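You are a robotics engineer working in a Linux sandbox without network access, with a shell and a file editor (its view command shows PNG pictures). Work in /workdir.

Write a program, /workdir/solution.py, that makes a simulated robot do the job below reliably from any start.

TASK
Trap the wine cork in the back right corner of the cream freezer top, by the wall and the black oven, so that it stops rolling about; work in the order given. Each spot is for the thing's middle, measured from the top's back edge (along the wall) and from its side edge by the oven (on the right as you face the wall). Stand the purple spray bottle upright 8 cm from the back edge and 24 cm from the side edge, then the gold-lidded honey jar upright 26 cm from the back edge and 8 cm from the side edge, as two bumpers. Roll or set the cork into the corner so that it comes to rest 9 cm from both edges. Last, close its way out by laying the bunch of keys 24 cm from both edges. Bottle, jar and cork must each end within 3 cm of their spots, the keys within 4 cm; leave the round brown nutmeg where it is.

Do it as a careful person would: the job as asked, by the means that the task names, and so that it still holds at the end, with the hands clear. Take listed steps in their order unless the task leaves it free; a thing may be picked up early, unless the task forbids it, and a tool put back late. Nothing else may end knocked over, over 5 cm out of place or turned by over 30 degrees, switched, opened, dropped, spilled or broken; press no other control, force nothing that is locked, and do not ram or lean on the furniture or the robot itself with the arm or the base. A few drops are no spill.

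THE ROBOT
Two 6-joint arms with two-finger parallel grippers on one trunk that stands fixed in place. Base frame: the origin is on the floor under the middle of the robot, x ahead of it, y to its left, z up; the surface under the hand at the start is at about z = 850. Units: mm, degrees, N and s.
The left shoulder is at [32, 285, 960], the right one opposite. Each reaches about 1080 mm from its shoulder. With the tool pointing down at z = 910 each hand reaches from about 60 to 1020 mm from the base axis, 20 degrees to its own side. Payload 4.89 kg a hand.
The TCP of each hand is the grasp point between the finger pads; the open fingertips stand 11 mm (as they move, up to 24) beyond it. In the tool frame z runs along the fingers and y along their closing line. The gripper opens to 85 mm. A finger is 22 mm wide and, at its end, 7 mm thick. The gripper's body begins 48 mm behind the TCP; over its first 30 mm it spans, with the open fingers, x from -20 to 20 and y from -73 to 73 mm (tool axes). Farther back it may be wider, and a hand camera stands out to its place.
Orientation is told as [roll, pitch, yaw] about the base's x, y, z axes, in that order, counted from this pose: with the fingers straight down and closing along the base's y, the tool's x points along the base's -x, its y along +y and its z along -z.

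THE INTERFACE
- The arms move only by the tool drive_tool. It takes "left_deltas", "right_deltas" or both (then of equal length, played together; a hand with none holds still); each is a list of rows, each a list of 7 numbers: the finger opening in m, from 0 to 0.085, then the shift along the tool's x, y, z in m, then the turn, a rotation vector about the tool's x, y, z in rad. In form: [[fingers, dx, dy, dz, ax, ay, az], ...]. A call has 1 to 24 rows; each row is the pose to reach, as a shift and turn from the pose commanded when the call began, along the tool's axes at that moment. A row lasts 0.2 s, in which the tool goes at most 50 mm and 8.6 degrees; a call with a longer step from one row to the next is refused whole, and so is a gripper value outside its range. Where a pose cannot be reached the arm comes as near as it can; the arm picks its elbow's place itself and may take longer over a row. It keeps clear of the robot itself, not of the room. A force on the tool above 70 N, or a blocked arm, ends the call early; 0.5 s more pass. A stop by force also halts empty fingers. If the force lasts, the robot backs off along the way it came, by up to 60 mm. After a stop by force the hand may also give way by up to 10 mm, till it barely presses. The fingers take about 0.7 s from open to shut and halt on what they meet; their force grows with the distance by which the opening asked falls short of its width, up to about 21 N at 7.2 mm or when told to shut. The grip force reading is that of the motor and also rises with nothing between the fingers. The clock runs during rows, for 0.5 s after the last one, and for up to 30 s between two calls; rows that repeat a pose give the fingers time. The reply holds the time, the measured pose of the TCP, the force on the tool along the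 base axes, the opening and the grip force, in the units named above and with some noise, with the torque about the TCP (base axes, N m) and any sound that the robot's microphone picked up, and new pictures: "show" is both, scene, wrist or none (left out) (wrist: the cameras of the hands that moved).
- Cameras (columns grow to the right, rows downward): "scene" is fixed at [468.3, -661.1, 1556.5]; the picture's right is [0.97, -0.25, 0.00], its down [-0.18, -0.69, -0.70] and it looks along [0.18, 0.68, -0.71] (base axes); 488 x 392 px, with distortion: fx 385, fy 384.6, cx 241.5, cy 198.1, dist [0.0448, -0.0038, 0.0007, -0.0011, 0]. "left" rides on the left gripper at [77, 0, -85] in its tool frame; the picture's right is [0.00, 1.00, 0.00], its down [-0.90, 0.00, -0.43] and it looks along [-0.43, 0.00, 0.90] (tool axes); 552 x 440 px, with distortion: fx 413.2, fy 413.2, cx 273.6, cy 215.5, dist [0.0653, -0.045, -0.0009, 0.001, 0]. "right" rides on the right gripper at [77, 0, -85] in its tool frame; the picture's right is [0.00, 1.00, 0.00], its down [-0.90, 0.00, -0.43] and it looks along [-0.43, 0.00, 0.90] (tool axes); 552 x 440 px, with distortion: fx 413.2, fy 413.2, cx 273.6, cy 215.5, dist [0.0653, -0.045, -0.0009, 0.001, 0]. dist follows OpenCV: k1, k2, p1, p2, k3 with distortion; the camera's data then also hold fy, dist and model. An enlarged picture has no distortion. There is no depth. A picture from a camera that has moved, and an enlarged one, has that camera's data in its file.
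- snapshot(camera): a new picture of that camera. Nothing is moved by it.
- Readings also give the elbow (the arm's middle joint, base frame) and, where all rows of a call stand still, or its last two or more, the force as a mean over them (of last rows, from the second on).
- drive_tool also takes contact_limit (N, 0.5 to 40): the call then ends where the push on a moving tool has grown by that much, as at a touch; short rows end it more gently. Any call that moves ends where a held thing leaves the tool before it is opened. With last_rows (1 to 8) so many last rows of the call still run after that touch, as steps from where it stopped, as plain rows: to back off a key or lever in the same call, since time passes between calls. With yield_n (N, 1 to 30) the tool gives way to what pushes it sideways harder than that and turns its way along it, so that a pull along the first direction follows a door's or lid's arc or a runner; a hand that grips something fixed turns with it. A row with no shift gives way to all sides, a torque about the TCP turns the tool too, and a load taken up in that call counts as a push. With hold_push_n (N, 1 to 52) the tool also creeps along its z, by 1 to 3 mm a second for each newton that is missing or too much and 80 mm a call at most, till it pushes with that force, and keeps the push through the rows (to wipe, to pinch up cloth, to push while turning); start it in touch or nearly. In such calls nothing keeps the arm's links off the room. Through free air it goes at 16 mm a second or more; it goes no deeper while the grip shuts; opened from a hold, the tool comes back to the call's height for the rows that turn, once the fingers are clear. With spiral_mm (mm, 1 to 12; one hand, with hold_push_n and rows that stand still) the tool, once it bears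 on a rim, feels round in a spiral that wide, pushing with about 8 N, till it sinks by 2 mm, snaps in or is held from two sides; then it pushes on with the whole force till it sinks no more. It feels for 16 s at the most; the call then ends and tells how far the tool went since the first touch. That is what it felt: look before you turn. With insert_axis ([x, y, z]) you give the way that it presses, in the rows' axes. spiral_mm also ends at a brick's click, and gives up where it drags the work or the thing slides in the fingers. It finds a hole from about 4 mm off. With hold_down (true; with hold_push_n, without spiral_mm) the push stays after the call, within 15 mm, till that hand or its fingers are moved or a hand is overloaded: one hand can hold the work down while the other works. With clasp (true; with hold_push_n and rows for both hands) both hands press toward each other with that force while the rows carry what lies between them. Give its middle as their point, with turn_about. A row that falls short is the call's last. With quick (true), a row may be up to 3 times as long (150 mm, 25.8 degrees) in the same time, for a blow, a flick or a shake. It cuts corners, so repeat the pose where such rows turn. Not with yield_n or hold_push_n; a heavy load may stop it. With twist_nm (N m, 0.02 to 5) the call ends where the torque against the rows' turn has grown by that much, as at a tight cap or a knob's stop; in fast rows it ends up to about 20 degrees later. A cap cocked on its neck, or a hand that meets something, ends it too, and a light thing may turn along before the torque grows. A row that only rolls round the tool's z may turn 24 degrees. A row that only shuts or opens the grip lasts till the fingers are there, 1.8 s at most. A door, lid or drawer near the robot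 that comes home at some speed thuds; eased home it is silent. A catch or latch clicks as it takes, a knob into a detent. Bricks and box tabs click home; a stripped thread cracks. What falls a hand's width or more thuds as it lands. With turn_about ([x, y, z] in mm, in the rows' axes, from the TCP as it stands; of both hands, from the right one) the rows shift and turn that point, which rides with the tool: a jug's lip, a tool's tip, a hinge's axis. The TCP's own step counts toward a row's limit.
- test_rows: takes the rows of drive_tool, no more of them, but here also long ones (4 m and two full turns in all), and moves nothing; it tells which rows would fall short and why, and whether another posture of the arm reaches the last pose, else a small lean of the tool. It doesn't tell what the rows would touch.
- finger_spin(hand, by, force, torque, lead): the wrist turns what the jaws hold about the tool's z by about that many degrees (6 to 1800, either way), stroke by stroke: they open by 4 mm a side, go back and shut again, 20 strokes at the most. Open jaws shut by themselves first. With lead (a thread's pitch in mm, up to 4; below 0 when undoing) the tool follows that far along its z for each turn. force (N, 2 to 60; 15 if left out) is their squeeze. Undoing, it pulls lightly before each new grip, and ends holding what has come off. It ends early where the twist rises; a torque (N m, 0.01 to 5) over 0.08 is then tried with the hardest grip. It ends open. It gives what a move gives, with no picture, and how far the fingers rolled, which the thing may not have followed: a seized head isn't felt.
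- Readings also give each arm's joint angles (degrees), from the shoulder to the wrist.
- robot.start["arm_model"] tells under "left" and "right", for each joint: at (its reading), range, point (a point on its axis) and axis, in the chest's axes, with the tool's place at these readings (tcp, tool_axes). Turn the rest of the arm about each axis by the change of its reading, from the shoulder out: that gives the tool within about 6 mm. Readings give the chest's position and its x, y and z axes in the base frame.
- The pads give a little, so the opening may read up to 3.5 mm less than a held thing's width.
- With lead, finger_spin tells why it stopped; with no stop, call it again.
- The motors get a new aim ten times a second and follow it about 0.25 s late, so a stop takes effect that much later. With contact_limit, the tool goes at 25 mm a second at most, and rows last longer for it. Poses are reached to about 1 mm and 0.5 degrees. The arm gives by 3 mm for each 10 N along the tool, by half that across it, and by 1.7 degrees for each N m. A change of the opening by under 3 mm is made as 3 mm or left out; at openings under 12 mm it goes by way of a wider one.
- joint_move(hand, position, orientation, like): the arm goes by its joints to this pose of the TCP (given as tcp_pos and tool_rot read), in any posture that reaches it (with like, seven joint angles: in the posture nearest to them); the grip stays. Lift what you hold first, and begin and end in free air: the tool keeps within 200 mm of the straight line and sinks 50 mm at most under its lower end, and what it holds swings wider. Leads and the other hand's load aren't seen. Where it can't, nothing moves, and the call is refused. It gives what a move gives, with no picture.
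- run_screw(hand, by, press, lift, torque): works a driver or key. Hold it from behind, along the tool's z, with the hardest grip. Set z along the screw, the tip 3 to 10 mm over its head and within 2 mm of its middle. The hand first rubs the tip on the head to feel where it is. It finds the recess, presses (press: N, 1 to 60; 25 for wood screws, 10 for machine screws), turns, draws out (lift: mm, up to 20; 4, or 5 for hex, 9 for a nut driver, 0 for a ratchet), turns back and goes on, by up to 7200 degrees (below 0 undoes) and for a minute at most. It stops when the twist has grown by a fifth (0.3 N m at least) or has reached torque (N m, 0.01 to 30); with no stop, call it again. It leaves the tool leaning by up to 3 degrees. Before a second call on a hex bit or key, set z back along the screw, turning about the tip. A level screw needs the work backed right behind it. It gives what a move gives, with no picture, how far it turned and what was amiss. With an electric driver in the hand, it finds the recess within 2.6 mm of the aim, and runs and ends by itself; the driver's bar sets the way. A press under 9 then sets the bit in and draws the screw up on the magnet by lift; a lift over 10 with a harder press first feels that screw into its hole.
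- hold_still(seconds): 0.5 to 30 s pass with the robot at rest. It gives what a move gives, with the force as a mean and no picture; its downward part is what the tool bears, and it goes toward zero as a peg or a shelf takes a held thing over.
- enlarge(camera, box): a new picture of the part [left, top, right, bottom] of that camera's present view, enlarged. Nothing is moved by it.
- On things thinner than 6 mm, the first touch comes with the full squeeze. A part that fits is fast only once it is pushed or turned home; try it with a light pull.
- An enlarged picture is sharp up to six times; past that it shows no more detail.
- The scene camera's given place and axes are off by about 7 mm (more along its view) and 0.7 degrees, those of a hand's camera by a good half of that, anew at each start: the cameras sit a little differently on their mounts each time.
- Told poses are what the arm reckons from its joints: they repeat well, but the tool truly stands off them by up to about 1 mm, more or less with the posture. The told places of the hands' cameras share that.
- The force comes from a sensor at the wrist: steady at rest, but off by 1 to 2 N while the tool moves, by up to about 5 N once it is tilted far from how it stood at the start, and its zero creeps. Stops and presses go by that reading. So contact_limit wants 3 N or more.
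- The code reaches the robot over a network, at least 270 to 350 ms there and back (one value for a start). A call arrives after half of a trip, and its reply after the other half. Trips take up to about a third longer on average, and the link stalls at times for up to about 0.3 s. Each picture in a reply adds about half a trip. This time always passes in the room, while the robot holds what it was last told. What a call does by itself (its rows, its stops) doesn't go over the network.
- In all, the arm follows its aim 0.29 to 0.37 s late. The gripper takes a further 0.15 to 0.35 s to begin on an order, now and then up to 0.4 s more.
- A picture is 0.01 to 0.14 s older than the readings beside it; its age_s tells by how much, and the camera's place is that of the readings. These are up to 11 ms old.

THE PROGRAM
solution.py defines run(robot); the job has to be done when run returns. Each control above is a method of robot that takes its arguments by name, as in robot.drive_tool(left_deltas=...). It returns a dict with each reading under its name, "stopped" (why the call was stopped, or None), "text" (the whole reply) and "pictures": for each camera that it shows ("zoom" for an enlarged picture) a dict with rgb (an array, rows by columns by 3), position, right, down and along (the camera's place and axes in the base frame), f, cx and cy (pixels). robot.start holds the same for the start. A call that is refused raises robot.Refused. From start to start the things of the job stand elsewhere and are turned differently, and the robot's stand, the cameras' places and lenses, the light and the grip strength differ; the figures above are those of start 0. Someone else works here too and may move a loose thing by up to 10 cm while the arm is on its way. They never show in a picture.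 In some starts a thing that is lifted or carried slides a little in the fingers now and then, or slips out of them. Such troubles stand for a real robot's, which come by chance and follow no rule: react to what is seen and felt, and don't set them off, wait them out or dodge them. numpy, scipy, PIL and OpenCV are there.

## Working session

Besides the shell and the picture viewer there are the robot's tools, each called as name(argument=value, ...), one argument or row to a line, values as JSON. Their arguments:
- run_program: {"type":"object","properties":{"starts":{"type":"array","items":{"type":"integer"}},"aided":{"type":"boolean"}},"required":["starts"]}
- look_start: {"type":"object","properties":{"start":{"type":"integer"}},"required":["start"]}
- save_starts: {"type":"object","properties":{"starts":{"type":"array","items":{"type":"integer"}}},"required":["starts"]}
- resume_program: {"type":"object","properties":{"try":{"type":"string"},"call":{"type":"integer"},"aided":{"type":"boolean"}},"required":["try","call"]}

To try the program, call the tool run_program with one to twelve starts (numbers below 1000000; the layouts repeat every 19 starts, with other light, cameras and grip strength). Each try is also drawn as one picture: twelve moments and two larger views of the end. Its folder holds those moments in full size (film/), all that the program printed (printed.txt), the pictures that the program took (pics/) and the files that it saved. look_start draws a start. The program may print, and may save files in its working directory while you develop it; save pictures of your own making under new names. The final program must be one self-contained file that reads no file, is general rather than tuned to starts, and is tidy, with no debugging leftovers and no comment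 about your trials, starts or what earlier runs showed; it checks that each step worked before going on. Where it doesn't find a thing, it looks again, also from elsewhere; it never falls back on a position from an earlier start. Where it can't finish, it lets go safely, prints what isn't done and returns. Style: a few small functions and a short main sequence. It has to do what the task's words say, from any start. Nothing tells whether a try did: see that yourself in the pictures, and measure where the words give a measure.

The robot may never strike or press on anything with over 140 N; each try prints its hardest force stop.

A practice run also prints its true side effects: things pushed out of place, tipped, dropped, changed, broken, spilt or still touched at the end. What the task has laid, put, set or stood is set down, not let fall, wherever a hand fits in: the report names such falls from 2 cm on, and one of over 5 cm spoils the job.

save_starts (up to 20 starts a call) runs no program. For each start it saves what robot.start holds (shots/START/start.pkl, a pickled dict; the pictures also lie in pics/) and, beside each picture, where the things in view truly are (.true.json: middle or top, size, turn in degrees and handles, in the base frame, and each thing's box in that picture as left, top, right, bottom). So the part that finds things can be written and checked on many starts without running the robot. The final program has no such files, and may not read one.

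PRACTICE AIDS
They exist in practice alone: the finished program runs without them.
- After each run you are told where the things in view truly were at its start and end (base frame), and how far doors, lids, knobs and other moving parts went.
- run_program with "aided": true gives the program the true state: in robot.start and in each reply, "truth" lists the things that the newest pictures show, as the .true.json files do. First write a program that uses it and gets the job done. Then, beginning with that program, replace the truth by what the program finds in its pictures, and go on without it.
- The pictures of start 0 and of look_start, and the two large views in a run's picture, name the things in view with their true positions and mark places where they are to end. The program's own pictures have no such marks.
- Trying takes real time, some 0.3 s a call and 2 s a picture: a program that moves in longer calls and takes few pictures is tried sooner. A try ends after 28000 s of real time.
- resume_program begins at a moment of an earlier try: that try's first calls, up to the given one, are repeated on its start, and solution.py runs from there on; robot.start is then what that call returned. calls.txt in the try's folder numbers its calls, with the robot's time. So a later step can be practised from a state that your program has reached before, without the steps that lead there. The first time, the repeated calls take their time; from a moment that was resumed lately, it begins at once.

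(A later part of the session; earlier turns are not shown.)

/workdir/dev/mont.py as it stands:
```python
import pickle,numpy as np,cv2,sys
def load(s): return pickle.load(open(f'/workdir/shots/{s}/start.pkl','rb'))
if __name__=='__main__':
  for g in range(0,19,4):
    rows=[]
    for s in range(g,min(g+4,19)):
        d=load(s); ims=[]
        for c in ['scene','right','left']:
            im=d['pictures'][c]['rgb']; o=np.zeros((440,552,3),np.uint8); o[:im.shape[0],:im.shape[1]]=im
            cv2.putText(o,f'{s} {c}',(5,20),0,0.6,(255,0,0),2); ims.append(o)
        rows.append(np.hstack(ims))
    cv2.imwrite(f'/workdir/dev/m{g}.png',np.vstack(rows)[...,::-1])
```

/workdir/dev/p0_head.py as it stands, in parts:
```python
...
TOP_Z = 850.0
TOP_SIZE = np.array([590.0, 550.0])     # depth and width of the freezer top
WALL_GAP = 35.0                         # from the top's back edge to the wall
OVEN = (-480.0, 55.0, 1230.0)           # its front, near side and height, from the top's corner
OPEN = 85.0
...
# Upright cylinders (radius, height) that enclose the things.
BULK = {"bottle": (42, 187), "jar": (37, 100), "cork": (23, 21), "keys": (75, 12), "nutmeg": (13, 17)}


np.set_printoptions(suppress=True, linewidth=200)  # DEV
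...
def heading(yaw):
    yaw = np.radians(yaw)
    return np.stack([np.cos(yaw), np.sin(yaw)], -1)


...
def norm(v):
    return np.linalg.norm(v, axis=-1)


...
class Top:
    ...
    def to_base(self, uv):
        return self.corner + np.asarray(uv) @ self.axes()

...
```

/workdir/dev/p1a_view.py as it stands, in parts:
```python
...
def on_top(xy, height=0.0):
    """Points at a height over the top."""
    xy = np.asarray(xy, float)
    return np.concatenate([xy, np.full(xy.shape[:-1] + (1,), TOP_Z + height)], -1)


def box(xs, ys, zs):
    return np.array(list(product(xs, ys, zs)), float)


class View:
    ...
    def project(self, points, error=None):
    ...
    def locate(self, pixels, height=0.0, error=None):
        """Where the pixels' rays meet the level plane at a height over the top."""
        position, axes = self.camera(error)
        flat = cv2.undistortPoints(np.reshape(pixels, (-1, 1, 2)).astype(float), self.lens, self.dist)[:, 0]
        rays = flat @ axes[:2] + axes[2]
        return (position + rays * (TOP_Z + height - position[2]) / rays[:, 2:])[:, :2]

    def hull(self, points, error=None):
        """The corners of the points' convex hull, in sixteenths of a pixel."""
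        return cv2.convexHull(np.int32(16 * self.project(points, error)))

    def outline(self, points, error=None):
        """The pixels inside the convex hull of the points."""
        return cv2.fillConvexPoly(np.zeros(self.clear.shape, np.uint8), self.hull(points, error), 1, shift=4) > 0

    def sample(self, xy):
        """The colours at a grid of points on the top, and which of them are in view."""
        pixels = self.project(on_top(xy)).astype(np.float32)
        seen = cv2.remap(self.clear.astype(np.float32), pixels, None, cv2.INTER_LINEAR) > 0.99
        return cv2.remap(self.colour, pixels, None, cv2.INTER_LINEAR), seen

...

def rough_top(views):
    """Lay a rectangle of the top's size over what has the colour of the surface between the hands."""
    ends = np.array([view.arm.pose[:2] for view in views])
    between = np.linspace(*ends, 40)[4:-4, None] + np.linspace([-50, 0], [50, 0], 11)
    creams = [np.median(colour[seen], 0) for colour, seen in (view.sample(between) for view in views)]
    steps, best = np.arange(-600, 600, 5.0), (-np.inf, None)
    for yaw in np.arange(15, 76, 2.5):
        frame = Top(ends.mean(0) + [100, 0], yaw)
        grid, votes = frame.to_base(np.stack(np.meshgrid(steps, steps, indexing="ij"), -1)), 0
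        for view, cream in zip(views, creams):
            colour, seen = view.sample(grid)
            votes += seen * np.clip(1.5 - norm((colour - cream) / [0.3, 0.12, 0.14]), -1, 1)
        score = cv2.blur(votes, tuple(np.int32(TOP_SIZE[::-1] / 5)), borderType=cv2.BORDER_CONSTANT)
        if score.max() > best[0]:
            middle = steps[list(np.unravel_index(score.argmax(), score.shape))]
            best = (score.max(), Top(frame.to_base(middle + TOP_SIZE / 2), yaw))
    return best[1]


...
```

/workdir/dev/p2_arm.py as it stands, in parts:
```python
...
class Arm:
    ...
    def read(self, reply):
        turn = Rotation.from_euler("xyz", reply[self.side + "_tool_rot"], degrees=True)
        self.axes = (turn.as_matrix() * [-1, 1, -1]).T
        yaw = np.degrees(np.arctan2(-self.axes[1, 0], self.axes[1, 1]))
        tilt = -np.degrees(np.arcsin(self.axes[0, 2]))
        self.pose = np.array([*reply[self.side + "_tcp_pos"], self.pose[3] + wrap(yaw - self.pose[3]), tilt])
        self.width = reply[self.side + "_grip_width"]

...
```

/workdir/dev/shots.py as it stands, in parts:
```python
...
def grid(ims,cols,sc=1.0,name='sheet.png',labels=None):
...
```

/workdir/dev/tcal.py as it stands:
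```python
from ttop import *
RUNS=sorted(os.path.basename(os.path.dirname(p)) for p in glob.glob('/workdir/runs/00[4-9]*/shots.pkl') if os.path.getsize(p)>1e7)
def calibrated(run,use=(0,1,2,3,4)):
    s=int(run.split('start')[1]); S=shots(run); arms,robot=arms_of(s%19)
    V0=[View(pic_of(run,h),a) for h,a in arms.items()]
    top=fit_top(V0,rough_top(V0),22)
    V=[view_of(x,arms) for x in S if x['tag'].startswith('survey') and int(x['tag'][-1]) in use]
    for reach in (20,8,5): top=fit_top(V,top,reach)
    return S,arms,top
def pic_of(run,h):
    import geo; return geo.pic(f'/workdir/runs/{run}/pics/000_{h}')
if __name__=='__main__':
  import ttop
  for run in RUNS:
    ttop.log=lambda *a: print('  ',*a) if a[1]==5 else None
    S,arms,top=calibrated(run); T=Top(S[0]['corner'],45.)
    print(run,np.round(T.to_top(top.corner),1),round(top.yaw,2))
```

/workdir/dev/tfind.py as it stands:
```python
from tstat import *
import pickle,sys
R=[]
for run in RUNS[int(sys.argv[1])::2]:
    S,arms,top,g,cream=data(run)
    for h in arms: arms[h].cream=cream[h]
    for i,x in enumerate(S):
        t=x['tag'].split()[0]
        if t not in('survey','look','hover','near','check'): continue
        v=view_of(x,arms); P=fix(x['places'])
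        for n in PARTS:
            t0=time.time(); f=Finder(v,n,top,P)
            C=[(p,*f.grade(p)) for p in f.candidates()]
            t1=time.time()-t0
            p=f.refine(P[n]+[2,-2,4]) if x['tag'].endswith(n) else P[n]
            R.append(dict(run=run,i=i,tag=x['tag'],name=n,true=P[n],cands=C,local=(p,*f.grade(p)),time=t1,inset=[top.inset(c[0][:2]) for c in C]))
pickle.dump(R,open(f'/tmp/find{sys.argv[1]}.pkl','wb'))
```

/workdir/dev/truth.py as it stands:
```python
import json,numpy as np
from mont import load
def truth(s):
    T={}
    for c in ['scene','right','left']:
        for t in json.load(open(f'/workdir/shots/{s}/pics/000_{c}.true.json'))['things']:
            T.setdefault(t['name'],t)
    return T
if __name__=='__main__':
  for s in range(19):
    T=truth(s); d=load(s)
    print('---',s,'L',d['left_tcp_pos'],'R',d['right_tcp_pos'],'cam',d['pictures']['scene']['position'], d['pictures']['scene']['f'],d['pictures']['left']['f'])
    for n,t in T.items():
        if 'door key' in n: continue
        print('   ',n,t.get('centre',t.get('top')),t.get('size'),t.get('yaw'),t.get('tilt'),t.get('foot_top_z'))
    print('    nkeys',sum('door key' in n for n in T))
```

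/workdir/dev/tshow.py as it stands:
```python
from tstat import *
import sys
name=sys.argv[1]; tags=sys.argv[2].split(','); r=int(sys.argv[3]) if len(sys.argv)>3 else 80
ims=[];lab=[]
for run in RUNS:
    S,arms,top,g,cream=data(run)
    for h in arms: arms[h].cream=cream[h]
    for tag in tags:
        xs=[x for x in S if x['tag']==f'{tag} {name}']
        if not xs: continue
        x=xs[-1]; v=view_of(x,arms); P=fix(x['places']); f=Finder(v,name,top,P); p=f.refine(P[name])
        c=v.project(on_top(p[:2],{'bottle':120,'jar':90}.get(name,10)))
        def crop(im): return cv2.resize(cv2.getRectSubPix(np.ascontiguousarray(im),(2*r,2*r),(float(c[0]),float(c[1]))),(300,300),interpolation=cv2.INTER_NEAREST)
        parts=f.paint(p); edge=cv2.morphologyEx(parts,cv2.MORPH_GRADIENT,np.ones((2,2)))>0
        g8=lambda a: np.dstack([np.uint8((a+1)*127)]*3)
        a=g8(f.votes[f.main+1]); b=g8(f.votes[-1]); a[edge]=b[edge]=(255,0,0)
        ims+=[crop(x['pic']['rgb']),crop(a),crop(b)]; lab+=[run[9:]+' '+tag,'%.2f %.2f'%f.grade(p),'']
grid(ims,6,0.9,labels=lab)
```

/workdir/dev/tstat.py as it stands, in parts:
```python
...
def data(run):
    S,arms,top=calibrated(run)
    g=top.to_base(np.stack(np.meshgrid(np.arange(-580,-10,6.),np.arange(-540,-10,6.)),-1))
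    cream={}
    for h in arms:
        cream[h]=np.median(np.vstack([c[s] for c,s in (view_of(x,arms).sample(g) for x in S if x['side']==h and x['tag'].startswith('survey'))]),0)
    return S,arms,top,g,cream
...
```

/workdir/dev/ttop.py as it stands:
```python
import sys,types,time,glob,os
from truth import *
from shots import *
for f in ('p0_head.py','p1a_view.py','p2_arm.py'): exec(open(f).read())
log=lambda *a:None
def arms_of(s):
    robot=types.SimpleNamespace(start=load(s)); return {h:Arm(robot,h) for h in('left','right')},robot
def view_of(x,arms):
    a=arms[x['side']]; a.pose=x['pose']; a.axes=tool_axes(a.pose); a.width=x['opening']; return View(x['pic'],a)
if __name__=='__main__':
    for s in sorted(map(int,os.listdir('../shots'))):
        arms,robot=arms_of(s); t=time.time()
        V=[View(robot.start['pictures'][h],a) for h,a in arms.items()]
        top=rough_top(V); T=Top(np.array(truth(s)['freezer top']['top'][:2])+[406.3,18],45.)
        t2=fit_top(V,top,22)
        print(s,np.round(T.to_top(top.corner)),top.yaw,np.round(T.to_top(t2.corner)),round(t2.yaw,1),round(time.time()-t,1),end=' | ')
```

View /workdir/dev/sheet.png

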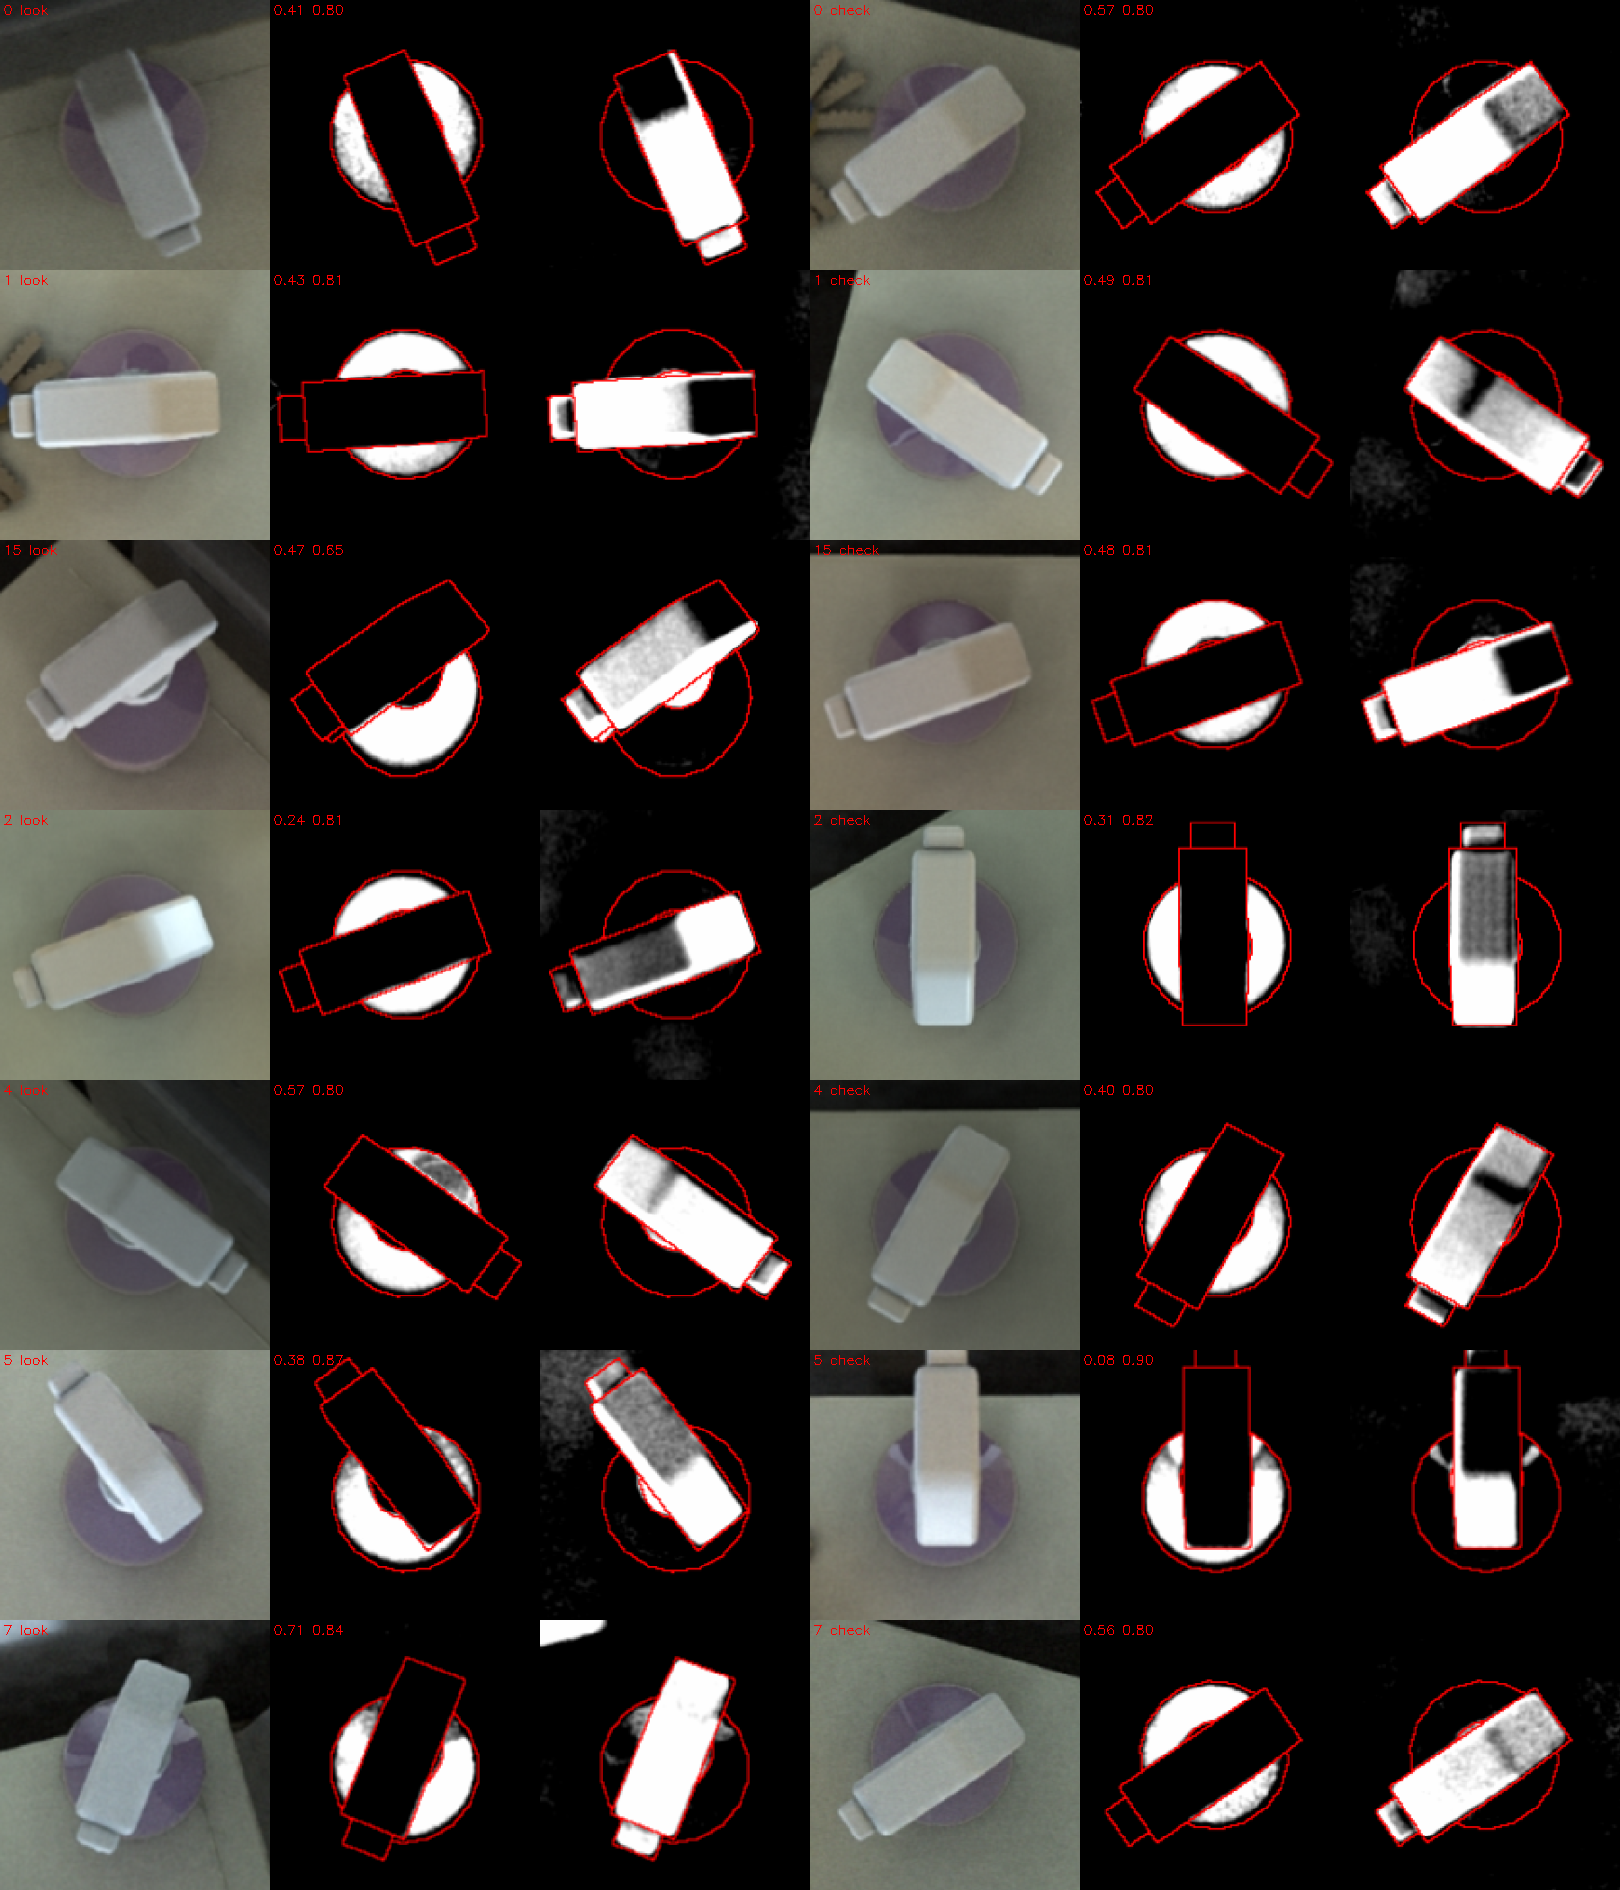

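```bash
cd /workdir/dev; cat > p1b_things.py <<'EOF'


# ---------------------------------------------------------------- seeing the things

def column(*rings, x=0.0, y=0.0):
    """Points on level rings, each given as (height, radius)."""
    return np.array([[*([x, y] + radius * heading(a)), z] for z, radius in rings for a in range(0, 360, 20)])


# The convex parts of each thing in its own frame, with their colours; later parts hide earlier ones.
PARTS = {
    "bottle": [("purple", column((2, 33), (10, 35), (76, 35), (125, 14))),
               ("white", column((125, 14), (142, 14), (165, 10))),
               ("white", box((33, 41), (-4, 4), (123, 163))),
               ("white", box((33, 41), (-7, 7), (166, 182))),
               ("white", np.vstack([box((-27, 33), (-11, 11), (161, 172)), box((-4, 33), (-10, 10), (186,))]))],
    "jar": [(None, column((0, 37), (75, 37), (86, 31))), ("gold", column((86, 30.5), (100, 30.5)))],
    "keys": [(None, np.array([[-76, 18, 0], [-76, -24, 0], [-38, -66, 0], [20, -64, 0], [-8, 68, 0], [-38, 63, 0]])),
             ("black", box((7, 56), (-13.5, 13.5), (0, 12))),
             ("black", column((8, 10.5), x=-16, y=23)), ("black", column((9, 10.5), x=-32, y=-1)),
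             ("blue", column((11, 10.5), x=-9, y=-22))],
    "cork": [("brown", column((-21, 10.5), (21, 10.5), x=10.5)[:, ::-1])],
    "nutmeg": [("brown", column((1, 5), (4, 9.5), (8.5, 11), (13, 9.5), (16, 5)))],
}
ROUND = ("jar", "nutmeg")
# Conditions on brightness, redness and blueness against the top's own: 1 is well met, -1 is not at all.
COLOURS = {
    "purple": lambda v, r, b: [(r + b - 0.25) / 0.08, (r + 0.04) / 0.04, (v + 0.95) / 0.15],
    "white": lambda v, r, b: [np.maximum(0.6 * v + b - 0.12, 0) / 0.15, (0.3 - r - b) / 0.08, (v + 0.4) / 0.15],
    "gold": lambda v, r, b: [(-0.31 - b) / 0.1, (v + 0.65) / 0.15],
    "black": lambda v, r, b: [(-0.7 - v) / 0.2, (0.16 - r) / 0.05, (0.5 + r - b) / 0.1],
    "blue": lambda v, r, b: [(b - r - 0.42) / 0.12],
    "brown": lambda v, r, b: [(r - 0.08 * v - 0.105) / 0.035, (0.1 - b) / 0.05, (b + 0.42) / 0.1, -v / 0.1],
    None: lambda v, r, b: [0 * v],
}


def placed(points, place):
    """Points of a thing's own frame in the base frame."""
    return on_top(place[:2] + points[:, :2] @ heading([place[2], place[2] + 90])) + points * [0, 0, 1]


@dataclass
class Sighting:
    place: np.ndarray
    fit: float      # of the colours to the shape: 1 at best
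    share: float    # of the thing that is in view


class Finder:
    """Lays the shape of one thing over the colours of a view."""

    def __init__(self, view, name, top, places):
        self.view, self.name, self.top = view, name, top
        self.colours, self.shapes = zip(*PARTS[name])
        self.main = next(i for i, colour in enumerate(self.colours) if colour)
        self.clear = view.clear.copy()
        for other in takewhile(name.__ne__, PARTS):
            for _, points in PARTS[other] if other in places else []:
                self.clear &= ~view.outline(placed(points, places[other]))
        tint = view.tint(top).transpose(2, 0, 1)
        counted = self.clear & (view.over(top) | (name in TALL))
        votes = {colour: np.min(COLOURS[colour](*tint), 0).clip(-1, 1) * counted for colour in {None, *self.colours}}
        self.votes = np.array([votes[colour] for colour in (None, *self.colours)])

    def paint(self, place):
        """For each pixel, the number of the part that shows there, from 1."""
        parts = np.zeros(self.clear.shape, np.uint8)
        for number, points in enumerate(self.shapes, 1):
            cv2.fillConvexPoly(parts, self.view.hull(placed(points, place)), number, shift=4)
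        return parts

    def score(self, place):
        parts = self.paint(place).ravel()
        pixels = np.flatnonzero(parts)
        return self.votes.reshape(len(self.votes), -1)[parts[pixels], pixels].sum()

    def refine(self, place, turn=10.0):
        """The best place near a guess; with no turn, the yaw is kept."""
        simplex = place + np.vstack([[-2, -2, 0], np.diag([4, 4, turn])])
        options = {"initial_simplex": simplex, "xatol": 0.3, "fatol": np.inf, "maxfev": 200}
        return minimize(lambda p: -self.score(p), place, method="Nelder-Mead", options=options).x

    def judge(self, place):
        """Weigh the right colours inside the shape against the main colour just outside it."""
        parts = self.paint(place)
        inside = np.array([False, *map(bool, self.colours)])[parts] & self.clear
        near = cv2.distanceTransform(np.uint8(parts != self.main + 1), cv2.DIST_L2, 3) < 0.15 * np.sqrt(inside.sum())
        rim = self.votes[self.main + 1][near & (parts == 0)].clip(0)
        fit = self.score(place) / (inside.sum() + 20) - 1.5 * rim.sum() / (len(rim) + 20)
        corners = [placed(points * [1.2, 1.2, 1], place) for colour, points in PARTS[self.name] if colour]
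        shares = [self.view.lookup(self.clear, points).mean() for points in corners]
        return Sighting(place, fit, (shares[0] + np.mean(shares)) / 2)

    def sightings(self):
        """Places on the top that fit the largest patches of the thing's main colour."""
        centre = self.shapes[self.main].mean(0)
        patches = cv2.morphologyEx(np.uint8(self.votes[self.main + 1] > 0), cv2.MORPH_OPEN, np.ones((7, 7)))
        _, _, stats, middles = cv2.connectedComponentsWithStats(patches)
        spots = [self.view.locate(middles[i], centre[2])[0] for i in 1 + np.argsort(-stats[1:, 4])]
        yaws = [0] if self.name in ROUND else range(0, 360, 20)
        for spot in [spot for spot in spots if self.top.inset(spot) > -10][:4]:
            shifts = (0, 15, 30) if self.name == "keys" else (0,)
            guesses = sorted((np.array([*spot - (centre[0] - shift) * heading(yaw), yaw]) for yaw in yaws for shift in shifts), key=self.score)
            place = max((self.refine(guess) for guess in guesses[-(3 if self.name == "bottle" else 1):]), key=self.score)
            if self.top.inset(place[:2]) > 0:
                yield self.judge(place)
EOF
python - <<'EOF'
s=open('p1a_view.py').read()
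a=s.index('    def sample(self, xy):'); b=s.index('def rough_top')
s=s[:a]+'''    def lookup(self, image, points):
        """The image's values at points, and zero where these are out of view."""
        return cv2.remap(np.float32(image), np.float32(np.atleast_3d(self.project(points).T).T), None, cv2.INTER_LINEAR)

    def sample(self, xy):
        """The colours at a grid of points on the top, and which of them are in view."""
        return self.lookup(self.colour, on_top(xy)), self.lookup(self.clear, on_top(xy)) > 0.99

    def over(self, top):
        """The pixels that show the top or what lies on it."""
        rows, columns = np.mgrid[:self.clear.shape[0]:4, :self.clear.shape[1]:4] + 1.5
        inset = top.inset(self.locate(np.dstack([columns, rows]), 5)).reshape(rows.shape)
        return cv2.resize(inset, self.clear.shape[::-1]) > 2

    def top_colours(self, top):
        colour, seen = self.sample(top.to_base(np.mgrid[-TOP_SIZE[0]:0:6, -TOP_SIZE[1]:0:6].T))
        return colour[seen]

    def tint(self, top):
        """The colours against that of the bare top in this picture."""
        colours = self.top_colours(top)
        bare = colours[norm((colours - self.arm.cream) / [1, 0.15, 0.25]) < 1]
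        return self.colour - (np.median(bare, 0) if len(bare) > 20 else self.arm.cream)


'''+s[b:]
s=s.replace('''        return cv2.remap(np.float32(image), np.float32(np.atleast_3d(self.project(points).T).T), None, cv2.INTER_LINEAR)''','''        pixels = np.array(self.project(points), np.float32, ndmin=3)
        return cv2.remap(np.float32(image), pixels, None, cv2.INTER_LINEAR)''')
open('p1a_view.py','w').write(s)
s=open('p0_head.py').read()
s=s.replace('"nutmeg": (13, 17)}\n','"nutmeg": (13, 17)}\nTALL = ("bottle", "jar")\n')
open('p0_head.py','w').write(s)
s=open('tfind.py').read()
s=s.replace("C=[(p,*f.grade(p)) for p in f.candidates()]","C=[(s.place,float(s.fit),float(s.share)) for s in f.sightings()]")
s=s.replace("f.refine(P[n]+[2,-2,4])","f.refine(P[n]+[2,-2,1],0)").replace("local=(p,*f.grade(p))","local=(p,f.judge(p).fit,f.judge(p).share)")
open('tfind.py','w').write(s)
s=open('tshow.py').read()
s=s.replace("%f.grade(p)","%(f.judge(p).fit,f.judge(p).share)")
open('tshow.py','w').write(s)
EOF
export OMP_NUM_THREADS=1; time (python tfind.py 0 & python tfind.py 1; wait); python tfind2.py
```

```text
== bottle time 0.1
 false [(0.74, 0.62, 'start4', 12, 'near bottle', 10, 34), (-0.08, 1.0, 'start1', 10, 'look bottle', 42, 167), (-0.11, 1.0, 'start1', 16, 'check bottle', 39, 91), (-0.24, 1.0, 'start0', 17, 'check bottle', 25, 89), (-0.25, 1.0, 'start15', 16, 'check bottle', 25, 78), (-0.26, 1.0, 'start0', 17, 'check bottle', 19, 82)]
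 true 30 [0.36 0.49 0.63] [(0.24, 1.0, 'start4', 16, 'check bottle'), (0.34, 1.0, 'start4', 10, 'look bottle'), (0.38, 0.98, 'start1', 12, 'near bottle'), (0.39, 1.0, 'start4', 10, 'look bottle')]
 missed [('start0', 10, 'look bottle'), ('start0', 17, 'check bottle'), ('start7', 16, 'check bottle'), ('start1', 10, 'look bottle'), ('start1', 16, 'check bottle'), ('start2', 10, 'look bottle'), ('start2', 16, 'check bottle')]
   look 22.0/87(-0.28,1.00) 3.0/1(0.53,1.00) 1.2/1(0.39,1.00) 4.2/0(0.67,1.00) 41.9/92(-0.08,1.00) 25.3/86(-0.34,1.00) 4.3/1(0.54,1.00)
   hover 1.7/1(0.80,0.92) 1.6/1(0.89,0.81) 4.4/1(0.66,0.74) 2.8/1(0.86,0.77) 1.3/1(0.75,1.00) 3.8/1(0.74,1.00) 1.4/1(0.77,0.75)
   near 1.6/1(0.72,0.92) 1.5/1(0.83,0.80) 4.1/1(0.64,0.71) 2.0/1(0.82,0.77) 1.3/1(0.70,1.00) 4.2/1(0.76,1.00) 2.6/1(0.73,0.75)
   check 24.8/97(-0.24,1.00) 2.3/0(0.65,1.00) 3.8/0(0.54,1.00) 27.7/105(-0.27,1.00) 39.0/97(-0.11,1.00) 27.4/87(-0.32,1.00) 3.9/0(0.49,1.00)
== jar time 0.04
 false [(0.05, 0.53, 'start4', 2, 'survey 2', 31, 80), (0.05, 0.53, 'start4', 2, 'survey 2', 31, 80)]
 true 86 [0.88 0.93 0.94] [(0.49, 1.0, 'start1', 19, 'near jar'), (0.75, 1.0, 'start1', 18, 'hover jar'), (0.84, 1.0, 'start7', 19, 'near jar'), (0.86, 1.0, 'start15', 8, 'survey 3')]
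 missed []
   look 1.4/0(0.96,1.00) 2.6/0(0.94,1.00) 2.4/0(0.95,1.00) 2.8/0(0.97,1.00) 4.2/0(0.89,1.00) 1.9/0(1.00,1.00) 1.3/0(0.96,1.00) 3.4/0(0.95,1.00) 2.6/0(0.95,1.00)
   hover 2.6/0(0.96,1.00) 2.4/0(0.95,1.00) 2.0/0(0.96,1.00) 4.6/0(0.96,1.00) 2.5/0(0.88,1.00) 2.9/0(0.72,1.00) 2.3/0(0.95,1.00) 0.8/0(0.97,1.00) 1.8/0(0.97,1.00)
   near 3.3/0(0.94,1.00) 3.0/0(0.93,0.92) 2.3/0(0.96,1.00) 4.5/0(0.96,1.00) 2.3/0(0.84,1.00) 3.2/0(0.50,1.00) 2.7/0(0.94,1.00) 2.3/0(0.90,0.92) 2.0/0(0.94,1.00)
   check 0.9/0(0.96,1.00) 0.5/0(0.95,1.00) 1.6/0(0.97,1.00) 3.9/0(0.89,1.00) 4.1/0(1.00,1.00) 3.7/0(0.95,1.00) 3.1/0(0.95,1.00)
== keys time 0.17
 false [(0.23, 0.95, 'start4', 5, 'survey 0', 63, 0), (0.15, 0.64, 'start15', 37, 'near keys', 19, 55), (0.11, 0.72, 'start15', 27, 'look cork', 14, 49), (0.03, 1.0, 'start1', 32, 'look keys', 12, 152), (0.02, 1.0, 'start2', 35, 'look keys', 33, 4), (0.02, 0.72, 'start5', 7, 'survey 2', 18, 105)]
 true 90 [-0.34 -0.13  0.78] [(-0.5, 1.0, 'start7', 1, 'survey 1'), (-0.39, 0.92, 'start5', 27, 'look cork'), (-0.38, 0.9, 'start5', 27, 'look cork'), (-0.36, 1.0, 'start7', 32, 'look keys')]
 missed [('start2', 7, 'survey 2')]
   look 0.8/1(0.82,1.00) 2.9/1(0.80,1.00) 1.6/1(0.86,1.00) 1.4/1(0.83,1.00) 3.8/0(0.76,1.00) 3.4/1(0.82,1.00) 3.7/1(0.87,1.00)
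   hover 0.8/1(0.81,1.00) 0.8/1(0.68,1.00) 3.2/1(0.86,1.00) 1.8/1(0.84,1.00) 1.0/1(0.84,0.99) 3.5/1(0.81,1.00) 1.1/1(0.74,1.00)
   near 0.9/1(0.77,1.00) 0.8/1(0.49,0.88) 3.1/1(0.81,0.99) 1.6/1(0.81,0.98) 1.2/1(0.88,0.98) 3.3/1(0.75,0.99) 1.0/1(0.60,0.89)
   check 0.8/0(0.82,1.00) 1.1/0(0.85,1.00) 2.5/1(0.82,1.00) 1.5/0(0.81,1.00) 3.5/0(0.78,1.00) 2.4/1(0.77,1.00) 3.1/0(0.79,1.00)
== cork time 0.06
 false [(0.45, 1.0, 'start4', 6, 'survey 1', 364, 8), (0.42, 0.86, 'start4', 2, 'survey 2', 371, 10), (0.41, 0.86, 'start7', 2, 'survey 2', 269, 10), (0.38, 1.0, 'start7', 6, 'survey 1', 267, 8), (0.38, 0.58, 'start15', 21, 'hover jar', 256, 74), (0.36, 1.0, 'start5', 6, 'survey 1', 469, 6)]
 true 93 [0.64 0.79 0.83] [(0.57, 1.0, 'start2', 6, 'survey 1'), (0.58, 1.0, 'start2', 17, 'look jar'), (0.58, 1.0, 'start4', 18, 'hover jar'), (0.6, 1.0, 'start2', 18, 'hover jar')]
 missed []
   look 1.3/1(0.88,1.00) 0.5/0(0.91,1.00) 0.8/0(0.87,1.00) 4.6/1(0.90,1.00) 3.9/0(0.91,1.00) 3.8/1(0.81,1.00) 2.7/1(0.82,1.00) 2.4/1(0.87,1.00)
   hover 1.9/1(0.89,1.00) 1.0/1(0.92,1.00) 2.6/1(0.80,1.00) 4.2/1(0.90,1.00) 1.1/1(0.92,1.00) 2.9/1(0.87,1.00) 1.1/1(0.64,1.00) 1.8/1(0.87,1.00)
   near 1.7/1(0.90,1.00) 1.2/1(0.92,1.00) 2.4/1(0.83,1.00) 3.6/1(0.87,1.00) 1.0/1(0.85,1.00) 3.0/1(0.88,1.00) 1.5/1(0.62,1.00) 1.8/1(0.87,1.00)
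   check 1.3/0(0.86,1.00) 1.4/1(0.86,1.00) 2.3/1(0.83,1.00) 3.9/1(0.86,1.00) 3.8/2(0.79,1.00) 4.6/1(0.86,1.00) 4.1/0(0.81,1.00)
== nutmeg time 0.03
 false [(0.42, 1.0, 'start2', 6, 'survey 1', 108, 11), (0.34, 0.65, 'start2', 4, 'survey 4', 213, 242), (0.33, 0.57, 'start15', 21, 'hover jar', 402, 84), (0.31, 0.51, 'start7', 0, 'survey 0', 377, 7), (0.3, 1.0, 'start7', 3, 'survey 3', 381, 10), (0.29, 1.0, 'start7', 8, 'survey 3', 413, 10)]
 true 39 [0.28 0.65 0.73] [(0.16, 1.0, 'start5', 26, 'check jar'), (0.23, 1.0, 'start0', 10, 'look bottle'), (0.29, 1.0, 'start5', 9, 'survey 4'), (0.55, 0.98, 'start1', 8, 'survey 3')]
 missed []
real	0m52.908s
user	1m32.176s
sys	0m0.896s
```

```bash
cd /workdir/dev; cat > tmos.py <<'EOF'
from tstat import *
ims=[]
for run in ['005_start7','005_start4']:
    S,arms,top,g,cream=data(run)
    U,V=np.meshgrid(np.arange(80,-680,-1.),np.arange(-620,100,1.),indexing='ij')
    xy=top.to_base(np.dstack([U,V])); acc=[]
    for x in S:
        if x['tag'].startswith('survey'):
            v=view_of(x,arms); im=v.lookup(x['pic']['rgb'],on_top(xy)); im[v.lookup(v.clear,on_top(xy))<0.99]=np.nan; acc.append(im)
    m=np.uint8(np.nan_to_num(np.nanmedian(acc,0))*1.3)
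    for u in (0,-550,-570,-590): m[80-u,::6]=(255,0,0)
    for v in (0,-550): m[::6,620+v]=(255,0,0)
    ims.append(m)
grid(ims,2,1.2)
EOF
python tmos.py 2>/dev/null; python -c "
from truth import *
print(truth(0)['freezer top']); print([k for k in truth(0)])"
```

```text
{'name': 'freezer top', 'top': [661.0, -39.0, 850.0], 'size': [520.0, 500.0], 'yaw': -135.0}
['spray bottle', 'freezer top', 'honey jar', 'cork', 'key bunch', 'spray trigger', 'nutmeg', 'eighth door key', 'seventh door key', 'fifth door key', 'sixth door key', 'fourth door key', 'third door key', 'second door key', 'first door key']
```

View /workdir/dev/sheet.png

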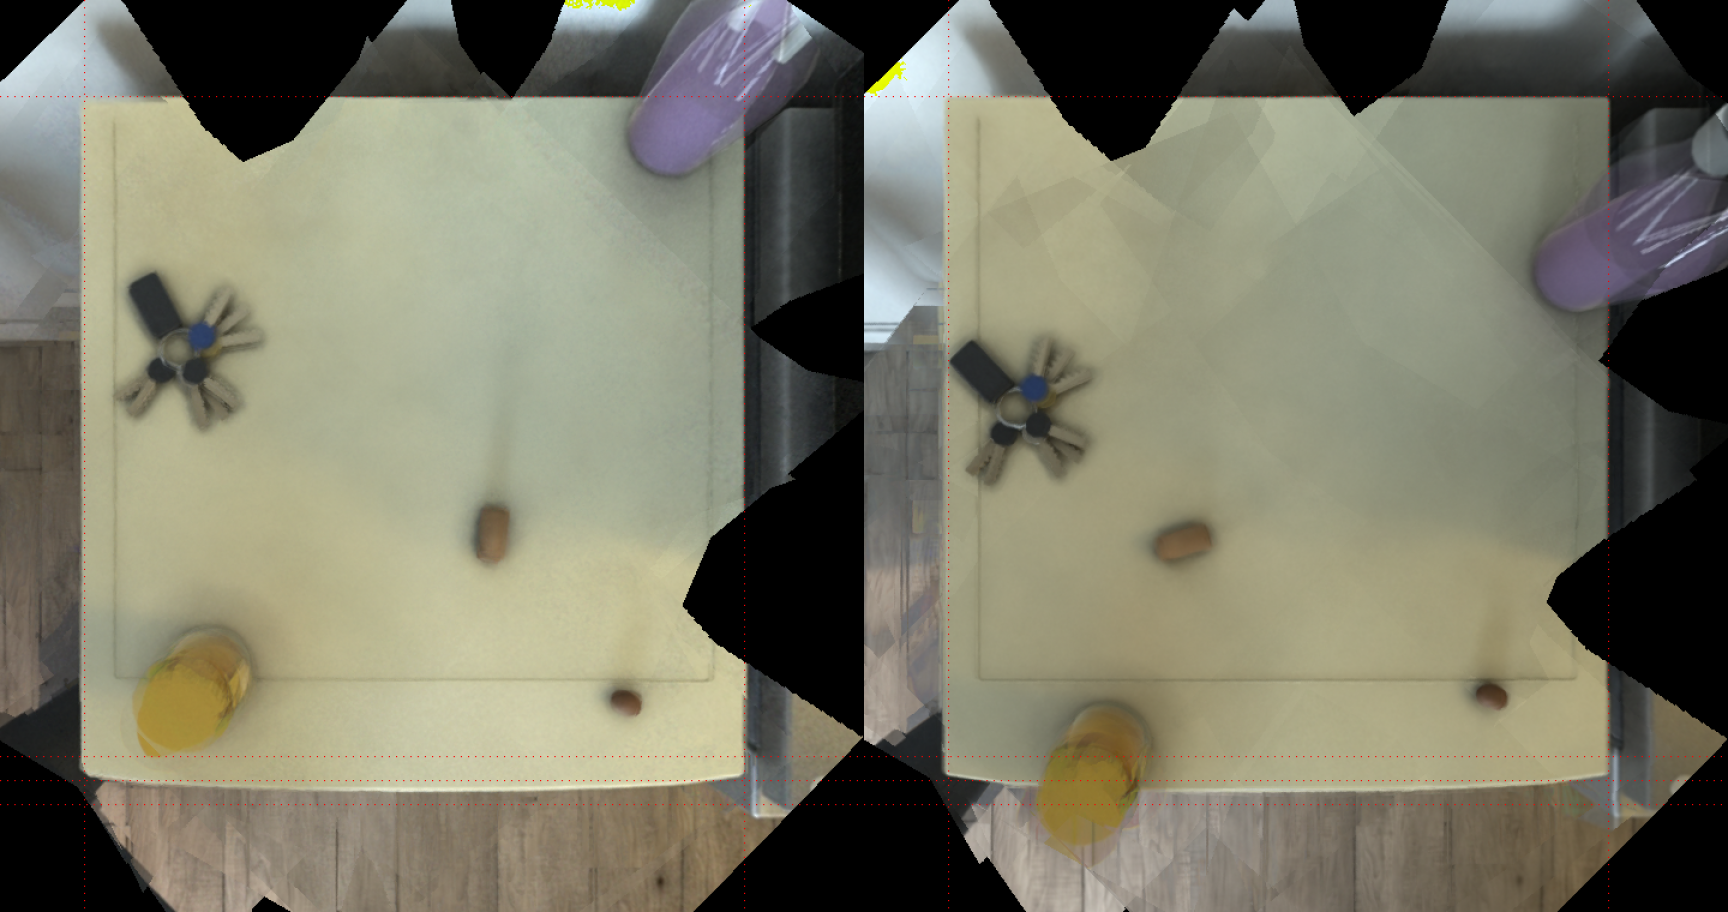

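```bash
cd /workdir/dev; python - <<'EOF'
s=open('p0_head.py').read()
s=s.replace("[590.0, 550.0]","[570.0, 550.0]").replace("WALL_GAP = 35.0 ","WALL_GAP = 46.0 ").replace("(-480.0, 55.0, 1230.0)","(-470.0, 52.0, 1230.0)")
open('p0_head.py','w').write(s)
s=open('p1b_things.py').read()
a=s.index('    def sightings(self):')
s=s[:a]+'''    def sightings(self):
        """Places on the top that fit the largest patches of the thing's main colour."""
        patches = cv2.morphologyEx(np.uint8(self.votes[self.main + 1] > 0), cv2.MORPH_OPEN, np.ones((7, 7)))
        _, _, stats, middles = cv2.connectedComponentsWithStats(patches)
        centre, reach = self.shapes[self.main].mean(0), BULK[self.name][0] / 3
        spots = [self.view.locate(middles[i], centre[2])[0] for i in 1 + np.argsort(-stats[1:, 4])]
        shifts = [np.zeros(2), *reach * heading(range(0, 360, 45)) * [1.2, 1.6]]
        yaws = [0] if self.name in ROUND else range(0, 360, 20)
        for spot in [spot for spot in spots if self.top.inset(spot) > -20][:3]:
            guesses = [np.array([*spot + (shift - centre[:2]) @ heading([yaw, yaw + 90]), yaw])
                       for yaw, shift in product(yaws, shifts)]
            place = max(map(self.refine, sorted(guesses, key=self.score)[-3:]), key=self.score)
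            if self.top.inset(place[:2]) > 0:
                yield self.judge(place)
'''
s=s.replace("(0.16 - r) / 0.05, (0.5 + r - b) / 0.1]","(0.16 - r) / 0.05, (0.6 + r - b) / 0.1]")
open('p1b_things.py','w').write(s)
EOF
export OMP_NUM_THREADS=1; time (python tfind.py 0 & python tfind.py 1; wait); python tfind2.py; python tcal.py
```

```text
== bottle time 0.15
 false [(0.73, 0.62, 'start4', 12, 'near bottle', 12, 34), (-0.31, 0.89, 'start2', 35, 'look keys', 294, 40), (-0.39, 1.0, 'start0', 0, 'survey 0', 452, 68), (-0.41, 1.0, 'start1', 0, 'survey 0', 300, 70), (-0.46, 1.0, 'start4', 0, 'survey 0', 572, 12)]
 true 46 [0.4  0.53 0.64] [(0.37, 0.94, 'start1', 12, 'near bottle'), (0.4, 1.0, 'start4', 10, 'look bottle'), (0.4, 1.0, 'start4', 10, 'look bottle'), (0.42, 1.0, 'start0', 10, 'look bottle')]
 missed []
   look 2.1/1(0.42,1.00) 2.9/1(0.52,1.00) 1.8/1(0.40,1.00) 4.1/0(0.67,1.00) 4.5/0(0.60,1.00) 5.3/1(0.55,1.00) 4.8/1(0.53,1.00)
   hover 1.8/1(0.79,0.92) 1.3/1(0.89,0.81) 4.9/1(0.65,0.74) 2.6/1(0.86,0.77) 1.9/1(0.75,1.00) 4.6/1(0.74,1.00) 1.3/1(0.76,0.75)
   near 2.2/1(0.72,0.92) 1.1/1(0.83,0.80) 4.5/1(0.63,0.72) 2.4/1(0.82,0.77) 1.1/1(0.70,1.00) 4.4/1(0.76,1.00) 3.0/1(0.73,0.75)
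   check 0.8/0(0.68,1.00) 2.1/1(0.65,1.00) 4.1/0(0.54,1.00) 5.4/1(0.62,1.00) 4.5/0(0.74,1.00) 6.4/1(0.70,1.00) 4.0/0(0.49,1.00)
== jar time 0.1
 false [(0.04, 0.53, 'start4', 2, 'survey 2', 32, 61)]
 true 86 [0.88 0.93 0.94] [(0.51, 1.0, 'start1', 19, 'near jar'), (0.71, 1.0, 'start1', 18, 'hover jar'), (0.84, 1.0, 'start7', 19, 'near jar'), (0.87, 1.0, 'start15', 8, 'survey 3')]
 missed []
   look 1.4/0(0.96,1.00) 2.0/0(0.94,1.00) 2.0/0(0.95,1.00) 2.9/0(0.97,1.00) 4.4/0(0.89,1.00) 1.7/0(1.00,1.00) 1.5/0(0.95,1.00) 3.2/0(0.94,1.00) 2.6/0(0.95,1.00)
   hover 2.6/0(0.96,1.00) 1.8/0(0.95,1.00) 1.5/0(0.96,1.00) 4.6/0(0.97,1.00) 2.5/0(0.88,1.00) 3.6/0(0.69,1.00) 1.8/0(0.95,1.00) 1.2/0(0.96,1.00) 1.6/0(0.96,1.00)
   near 3.7/0(0.94,1.00) 2.3/0(0.93,0.92) 1.8/0(0.95,1.00) 4.8/0(0.95,1.00) 2.4/0(0.84,1.00) 3.2/0(0.50,1.00) 2.2/0(0.94,1.00) 3.0/0(0.90,0.92) 2.1/0(0.95,1.00)
   check 1.1/0(0.96,1.00) 0.3/0(0.95,1.00) 1.7/0(0.97,1.00) 3.5/0(0.89,1.00) 3.9/0(1.00,1.00) 3.0/0(0.94,1.00) 3.0/0(0.95,1.00)
== keys time 0.42
 false [(0.48, 0.6, 'start15', 21, 'hover jar', 19, 55), (0.45, 0.88, 'start4', 34, 'near keys', 58, 12), (0.39, 1.0, 'start4', 33, 'hover keys', 58, 9), (0.38, 0.65, 'start5', 7, 'survey 2', 18, 103), (0.34, 0.89, 'start0', 36, 'near keys', 61, 29), (0.33, 0.59, 'start5', 3, 'survey 3', 13, 110)]
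 true 88 [0.53 0.77 0.8 ] [(-0.18, 1.0, 'start7', 32, 'look keys'), (-0.16, 1.0, 'start0', 34, 'look keys'), (-0.13, 1.0, 'start15', 41, 'check keys'), (-0.12, 1.0, 'start15', 41, 'check keys')]
 missed []
   look 1.0/1(0.84,1.00) 3.1/1(0.79,1.00) 1.2/2(0.87,1.00) 1.2/1(0.84,1.00) 3.1/0(0.77,1.00) 3.7/1(0.83,1.00) 3.6/1(0.86,1.00)
   hover 0.6/1(0.81,1.00) 1.1/1(0.68,1.00) 3.3/1(0.85,1.00) 1.7/1(0.84,1.00) 0.8/1(0.85,0.99) 4.2/1(0.80,1.00) 1.0/1(0.74,1.00)
   near 0.6/1(0.77,1.00) 1.2/1(0.49,0.88) 3.0/1(0.80,0.99) 1.3/1(0.80,0.98) 0.9/1(0.88,0.98) 3.7/1(0.74,0.99) 0.6/1(0.61,0.88)
   check 0.9/0(0.83,1.00) 1.2/1(0.84,1.00) 2.8/1(0.82,1.00) 1.7/0(0.81,1.00) 2.6/1(0.79,1.00) 2.8/0(0.77,1.00) 2.7/1(0.81,1.00)
== cork time 0.16
 false [(0.32, 0.81, 'start2', 18, 'hover jar', 145, 131), (0.28, 0.54, 'start15', 22, 'near jar', 254, 75), (0.26, 1.0, 'start5', 9, 'survey 4', 329, 103), (0.26, 0.68, 'start2', 19, 'near jar', 143, 134), (0.23, 0.64, 'start15', 26, 'check jar', 279, 58), (0.18, 0.54, 'start5', 18, 'hover jar', 215, 95)]
 true 94 [0.6  0.8  0.82] [(0.58, 1.0, 'start2', 17, 'look jar'), (0.59, 1.0, 'start2', 6, 'survey 1'), (0.59, 1.0, 'start2', 29, 'near cork'), (0.59, 1.0, 'start2', 29, 'near cork')]
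 missed []
   look 1.4/1(0.88,1.00) 0.3/1(0.91,1.00) 1.1/0(0.86,1.00) 4.3/0(0.90,1.00) 4.0/1(0.91,1.00) 2.8/0(0.81,1.00) 2.8/0(0.82,1.00) 2.5/2(0.88,1.00)
   hover 2.1/1(0.89,1.00) 0.8/1(0.93,1.00) 3.2/1(0.79,1.00) 4.1/1(0.90,1.00) 1.1/1(0.91,1.00) 3.1/1(0.86,1.00) 0.8/1(0.62,1.00) 1.7/1(0.87,1.00)
   near 2.2/1(0.89,1.00) 0.8/1(0.93,1.00) 2.5/1(0.84,1.00) 3.6/1(0.87,1.00) 0.7/1(0.84,1.00) 3.0/1(0.88,1.00) 1.3/1(0.57,1.00) 1.8/1(0.87,1.00)
   check 1.2/0(0.86,1.00) 1.4/0(0.85,1.00) 2.6/1(0.82,1.00) 3.6/1(0.86,1.00) 4.2/4(0.80,1.00) 4.1/1(0.85,1.00) 4.0/0(0.82,1.00)
== nutmeg time 0.04
 false [(0.37, 0.7, 'start2', 4, 'survey 4', 213, 222), (0.34, 0.55, 'start15', 21, 'hover jar', 403, 83), (0.28, 0.52, 'start15', 22, 'near jar', 401, 84), (0.25, 0.85, 'start15', 26, 'check jar', 24, 60), (0.19, 0.71, 'start2', 23, 'check jar', 128, 9), (0.19, 0.71, 'start2', 23, 'check jar', 128, 9)]
 true 39 [0.29 0.65 0.75] [(0.11, 1.0, 'start5', 26, 'check jar'), (0.2, 1.0, 'start0', 10, 'look bottle'), (0.3, 1.0, 'start5', 9, 'survey 4'), (0.54, 0.98, 'start1', 8, 'survey 3')]
 missed []
   fit_top 5 [1060.7  -30.2   45.3  552.8   -0.6   -0.3   -6.1   -0.2    0.     0.1    2.7    0.5    6.7    0.1   -0.1   -0.3] n 395 mad 0.1
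004_start0 [-11.1   1.8] 45.28
   fit_top 5 [1067.6  -33.3   44.8  552.    -0.5    1.3    0.7   -0.2    0.2   -0.     0.3   -1.     2.4   -0.4   -0.1    0.1] n 176 mad 0.21
005_start1 [-8.5  8.9] 44.81
   fit_top 5 [1064.4  -31.8   44.8  552.9   -1.2   -0.6    1.3   -0.1    0.2   -0.1    2.2    3.2    1.6   -0.    -0.1    0.1] n 326 mad 0.22
005_start15 [-9.7  5.6] 44.81
   fit_top 5 [1096.9  -67.3   44.9  551.5    3.7    1.3    0.1    0.4   -0.4    0.1    1.7    1.1    0.7    0.2   -0.2   -0.3] n 274 mad 0.37
005_start2 [-12.5   3.4] 44.91
   fit_top 5 [1094.7    3.7   45.1  551.3    0.8   -2.4    0.1   -0.     0.1    0.1   -3.8   -1.4    1.4   -0.2    0.2   -0.2] n 336 mad 0.24
005_start4 [-13.4   1.2] 45.07
   fit_top 5 [1132.   -31.3   45.2  551.8   -1.5    1.     0.5   -0.    -0.    -0.1    1.8   -1.2   -2.8    0.4    0.1   -0.1] n 304 mad 0.14
005_start5 [-11.7   2.9] 45.16
   fit_top 5 [1061.2  -31.5   45.   551.1   -1.8    0.7    0.5   -0.1    0.    -0.1   -1.3   -1.    -2.    -0.2    0.     0.4] n 244 mad 0.2
005_start7 [-11.7   3.2] 44.96
real	1m45.417s
user	3m2.233s
sys	0m0.932s
```

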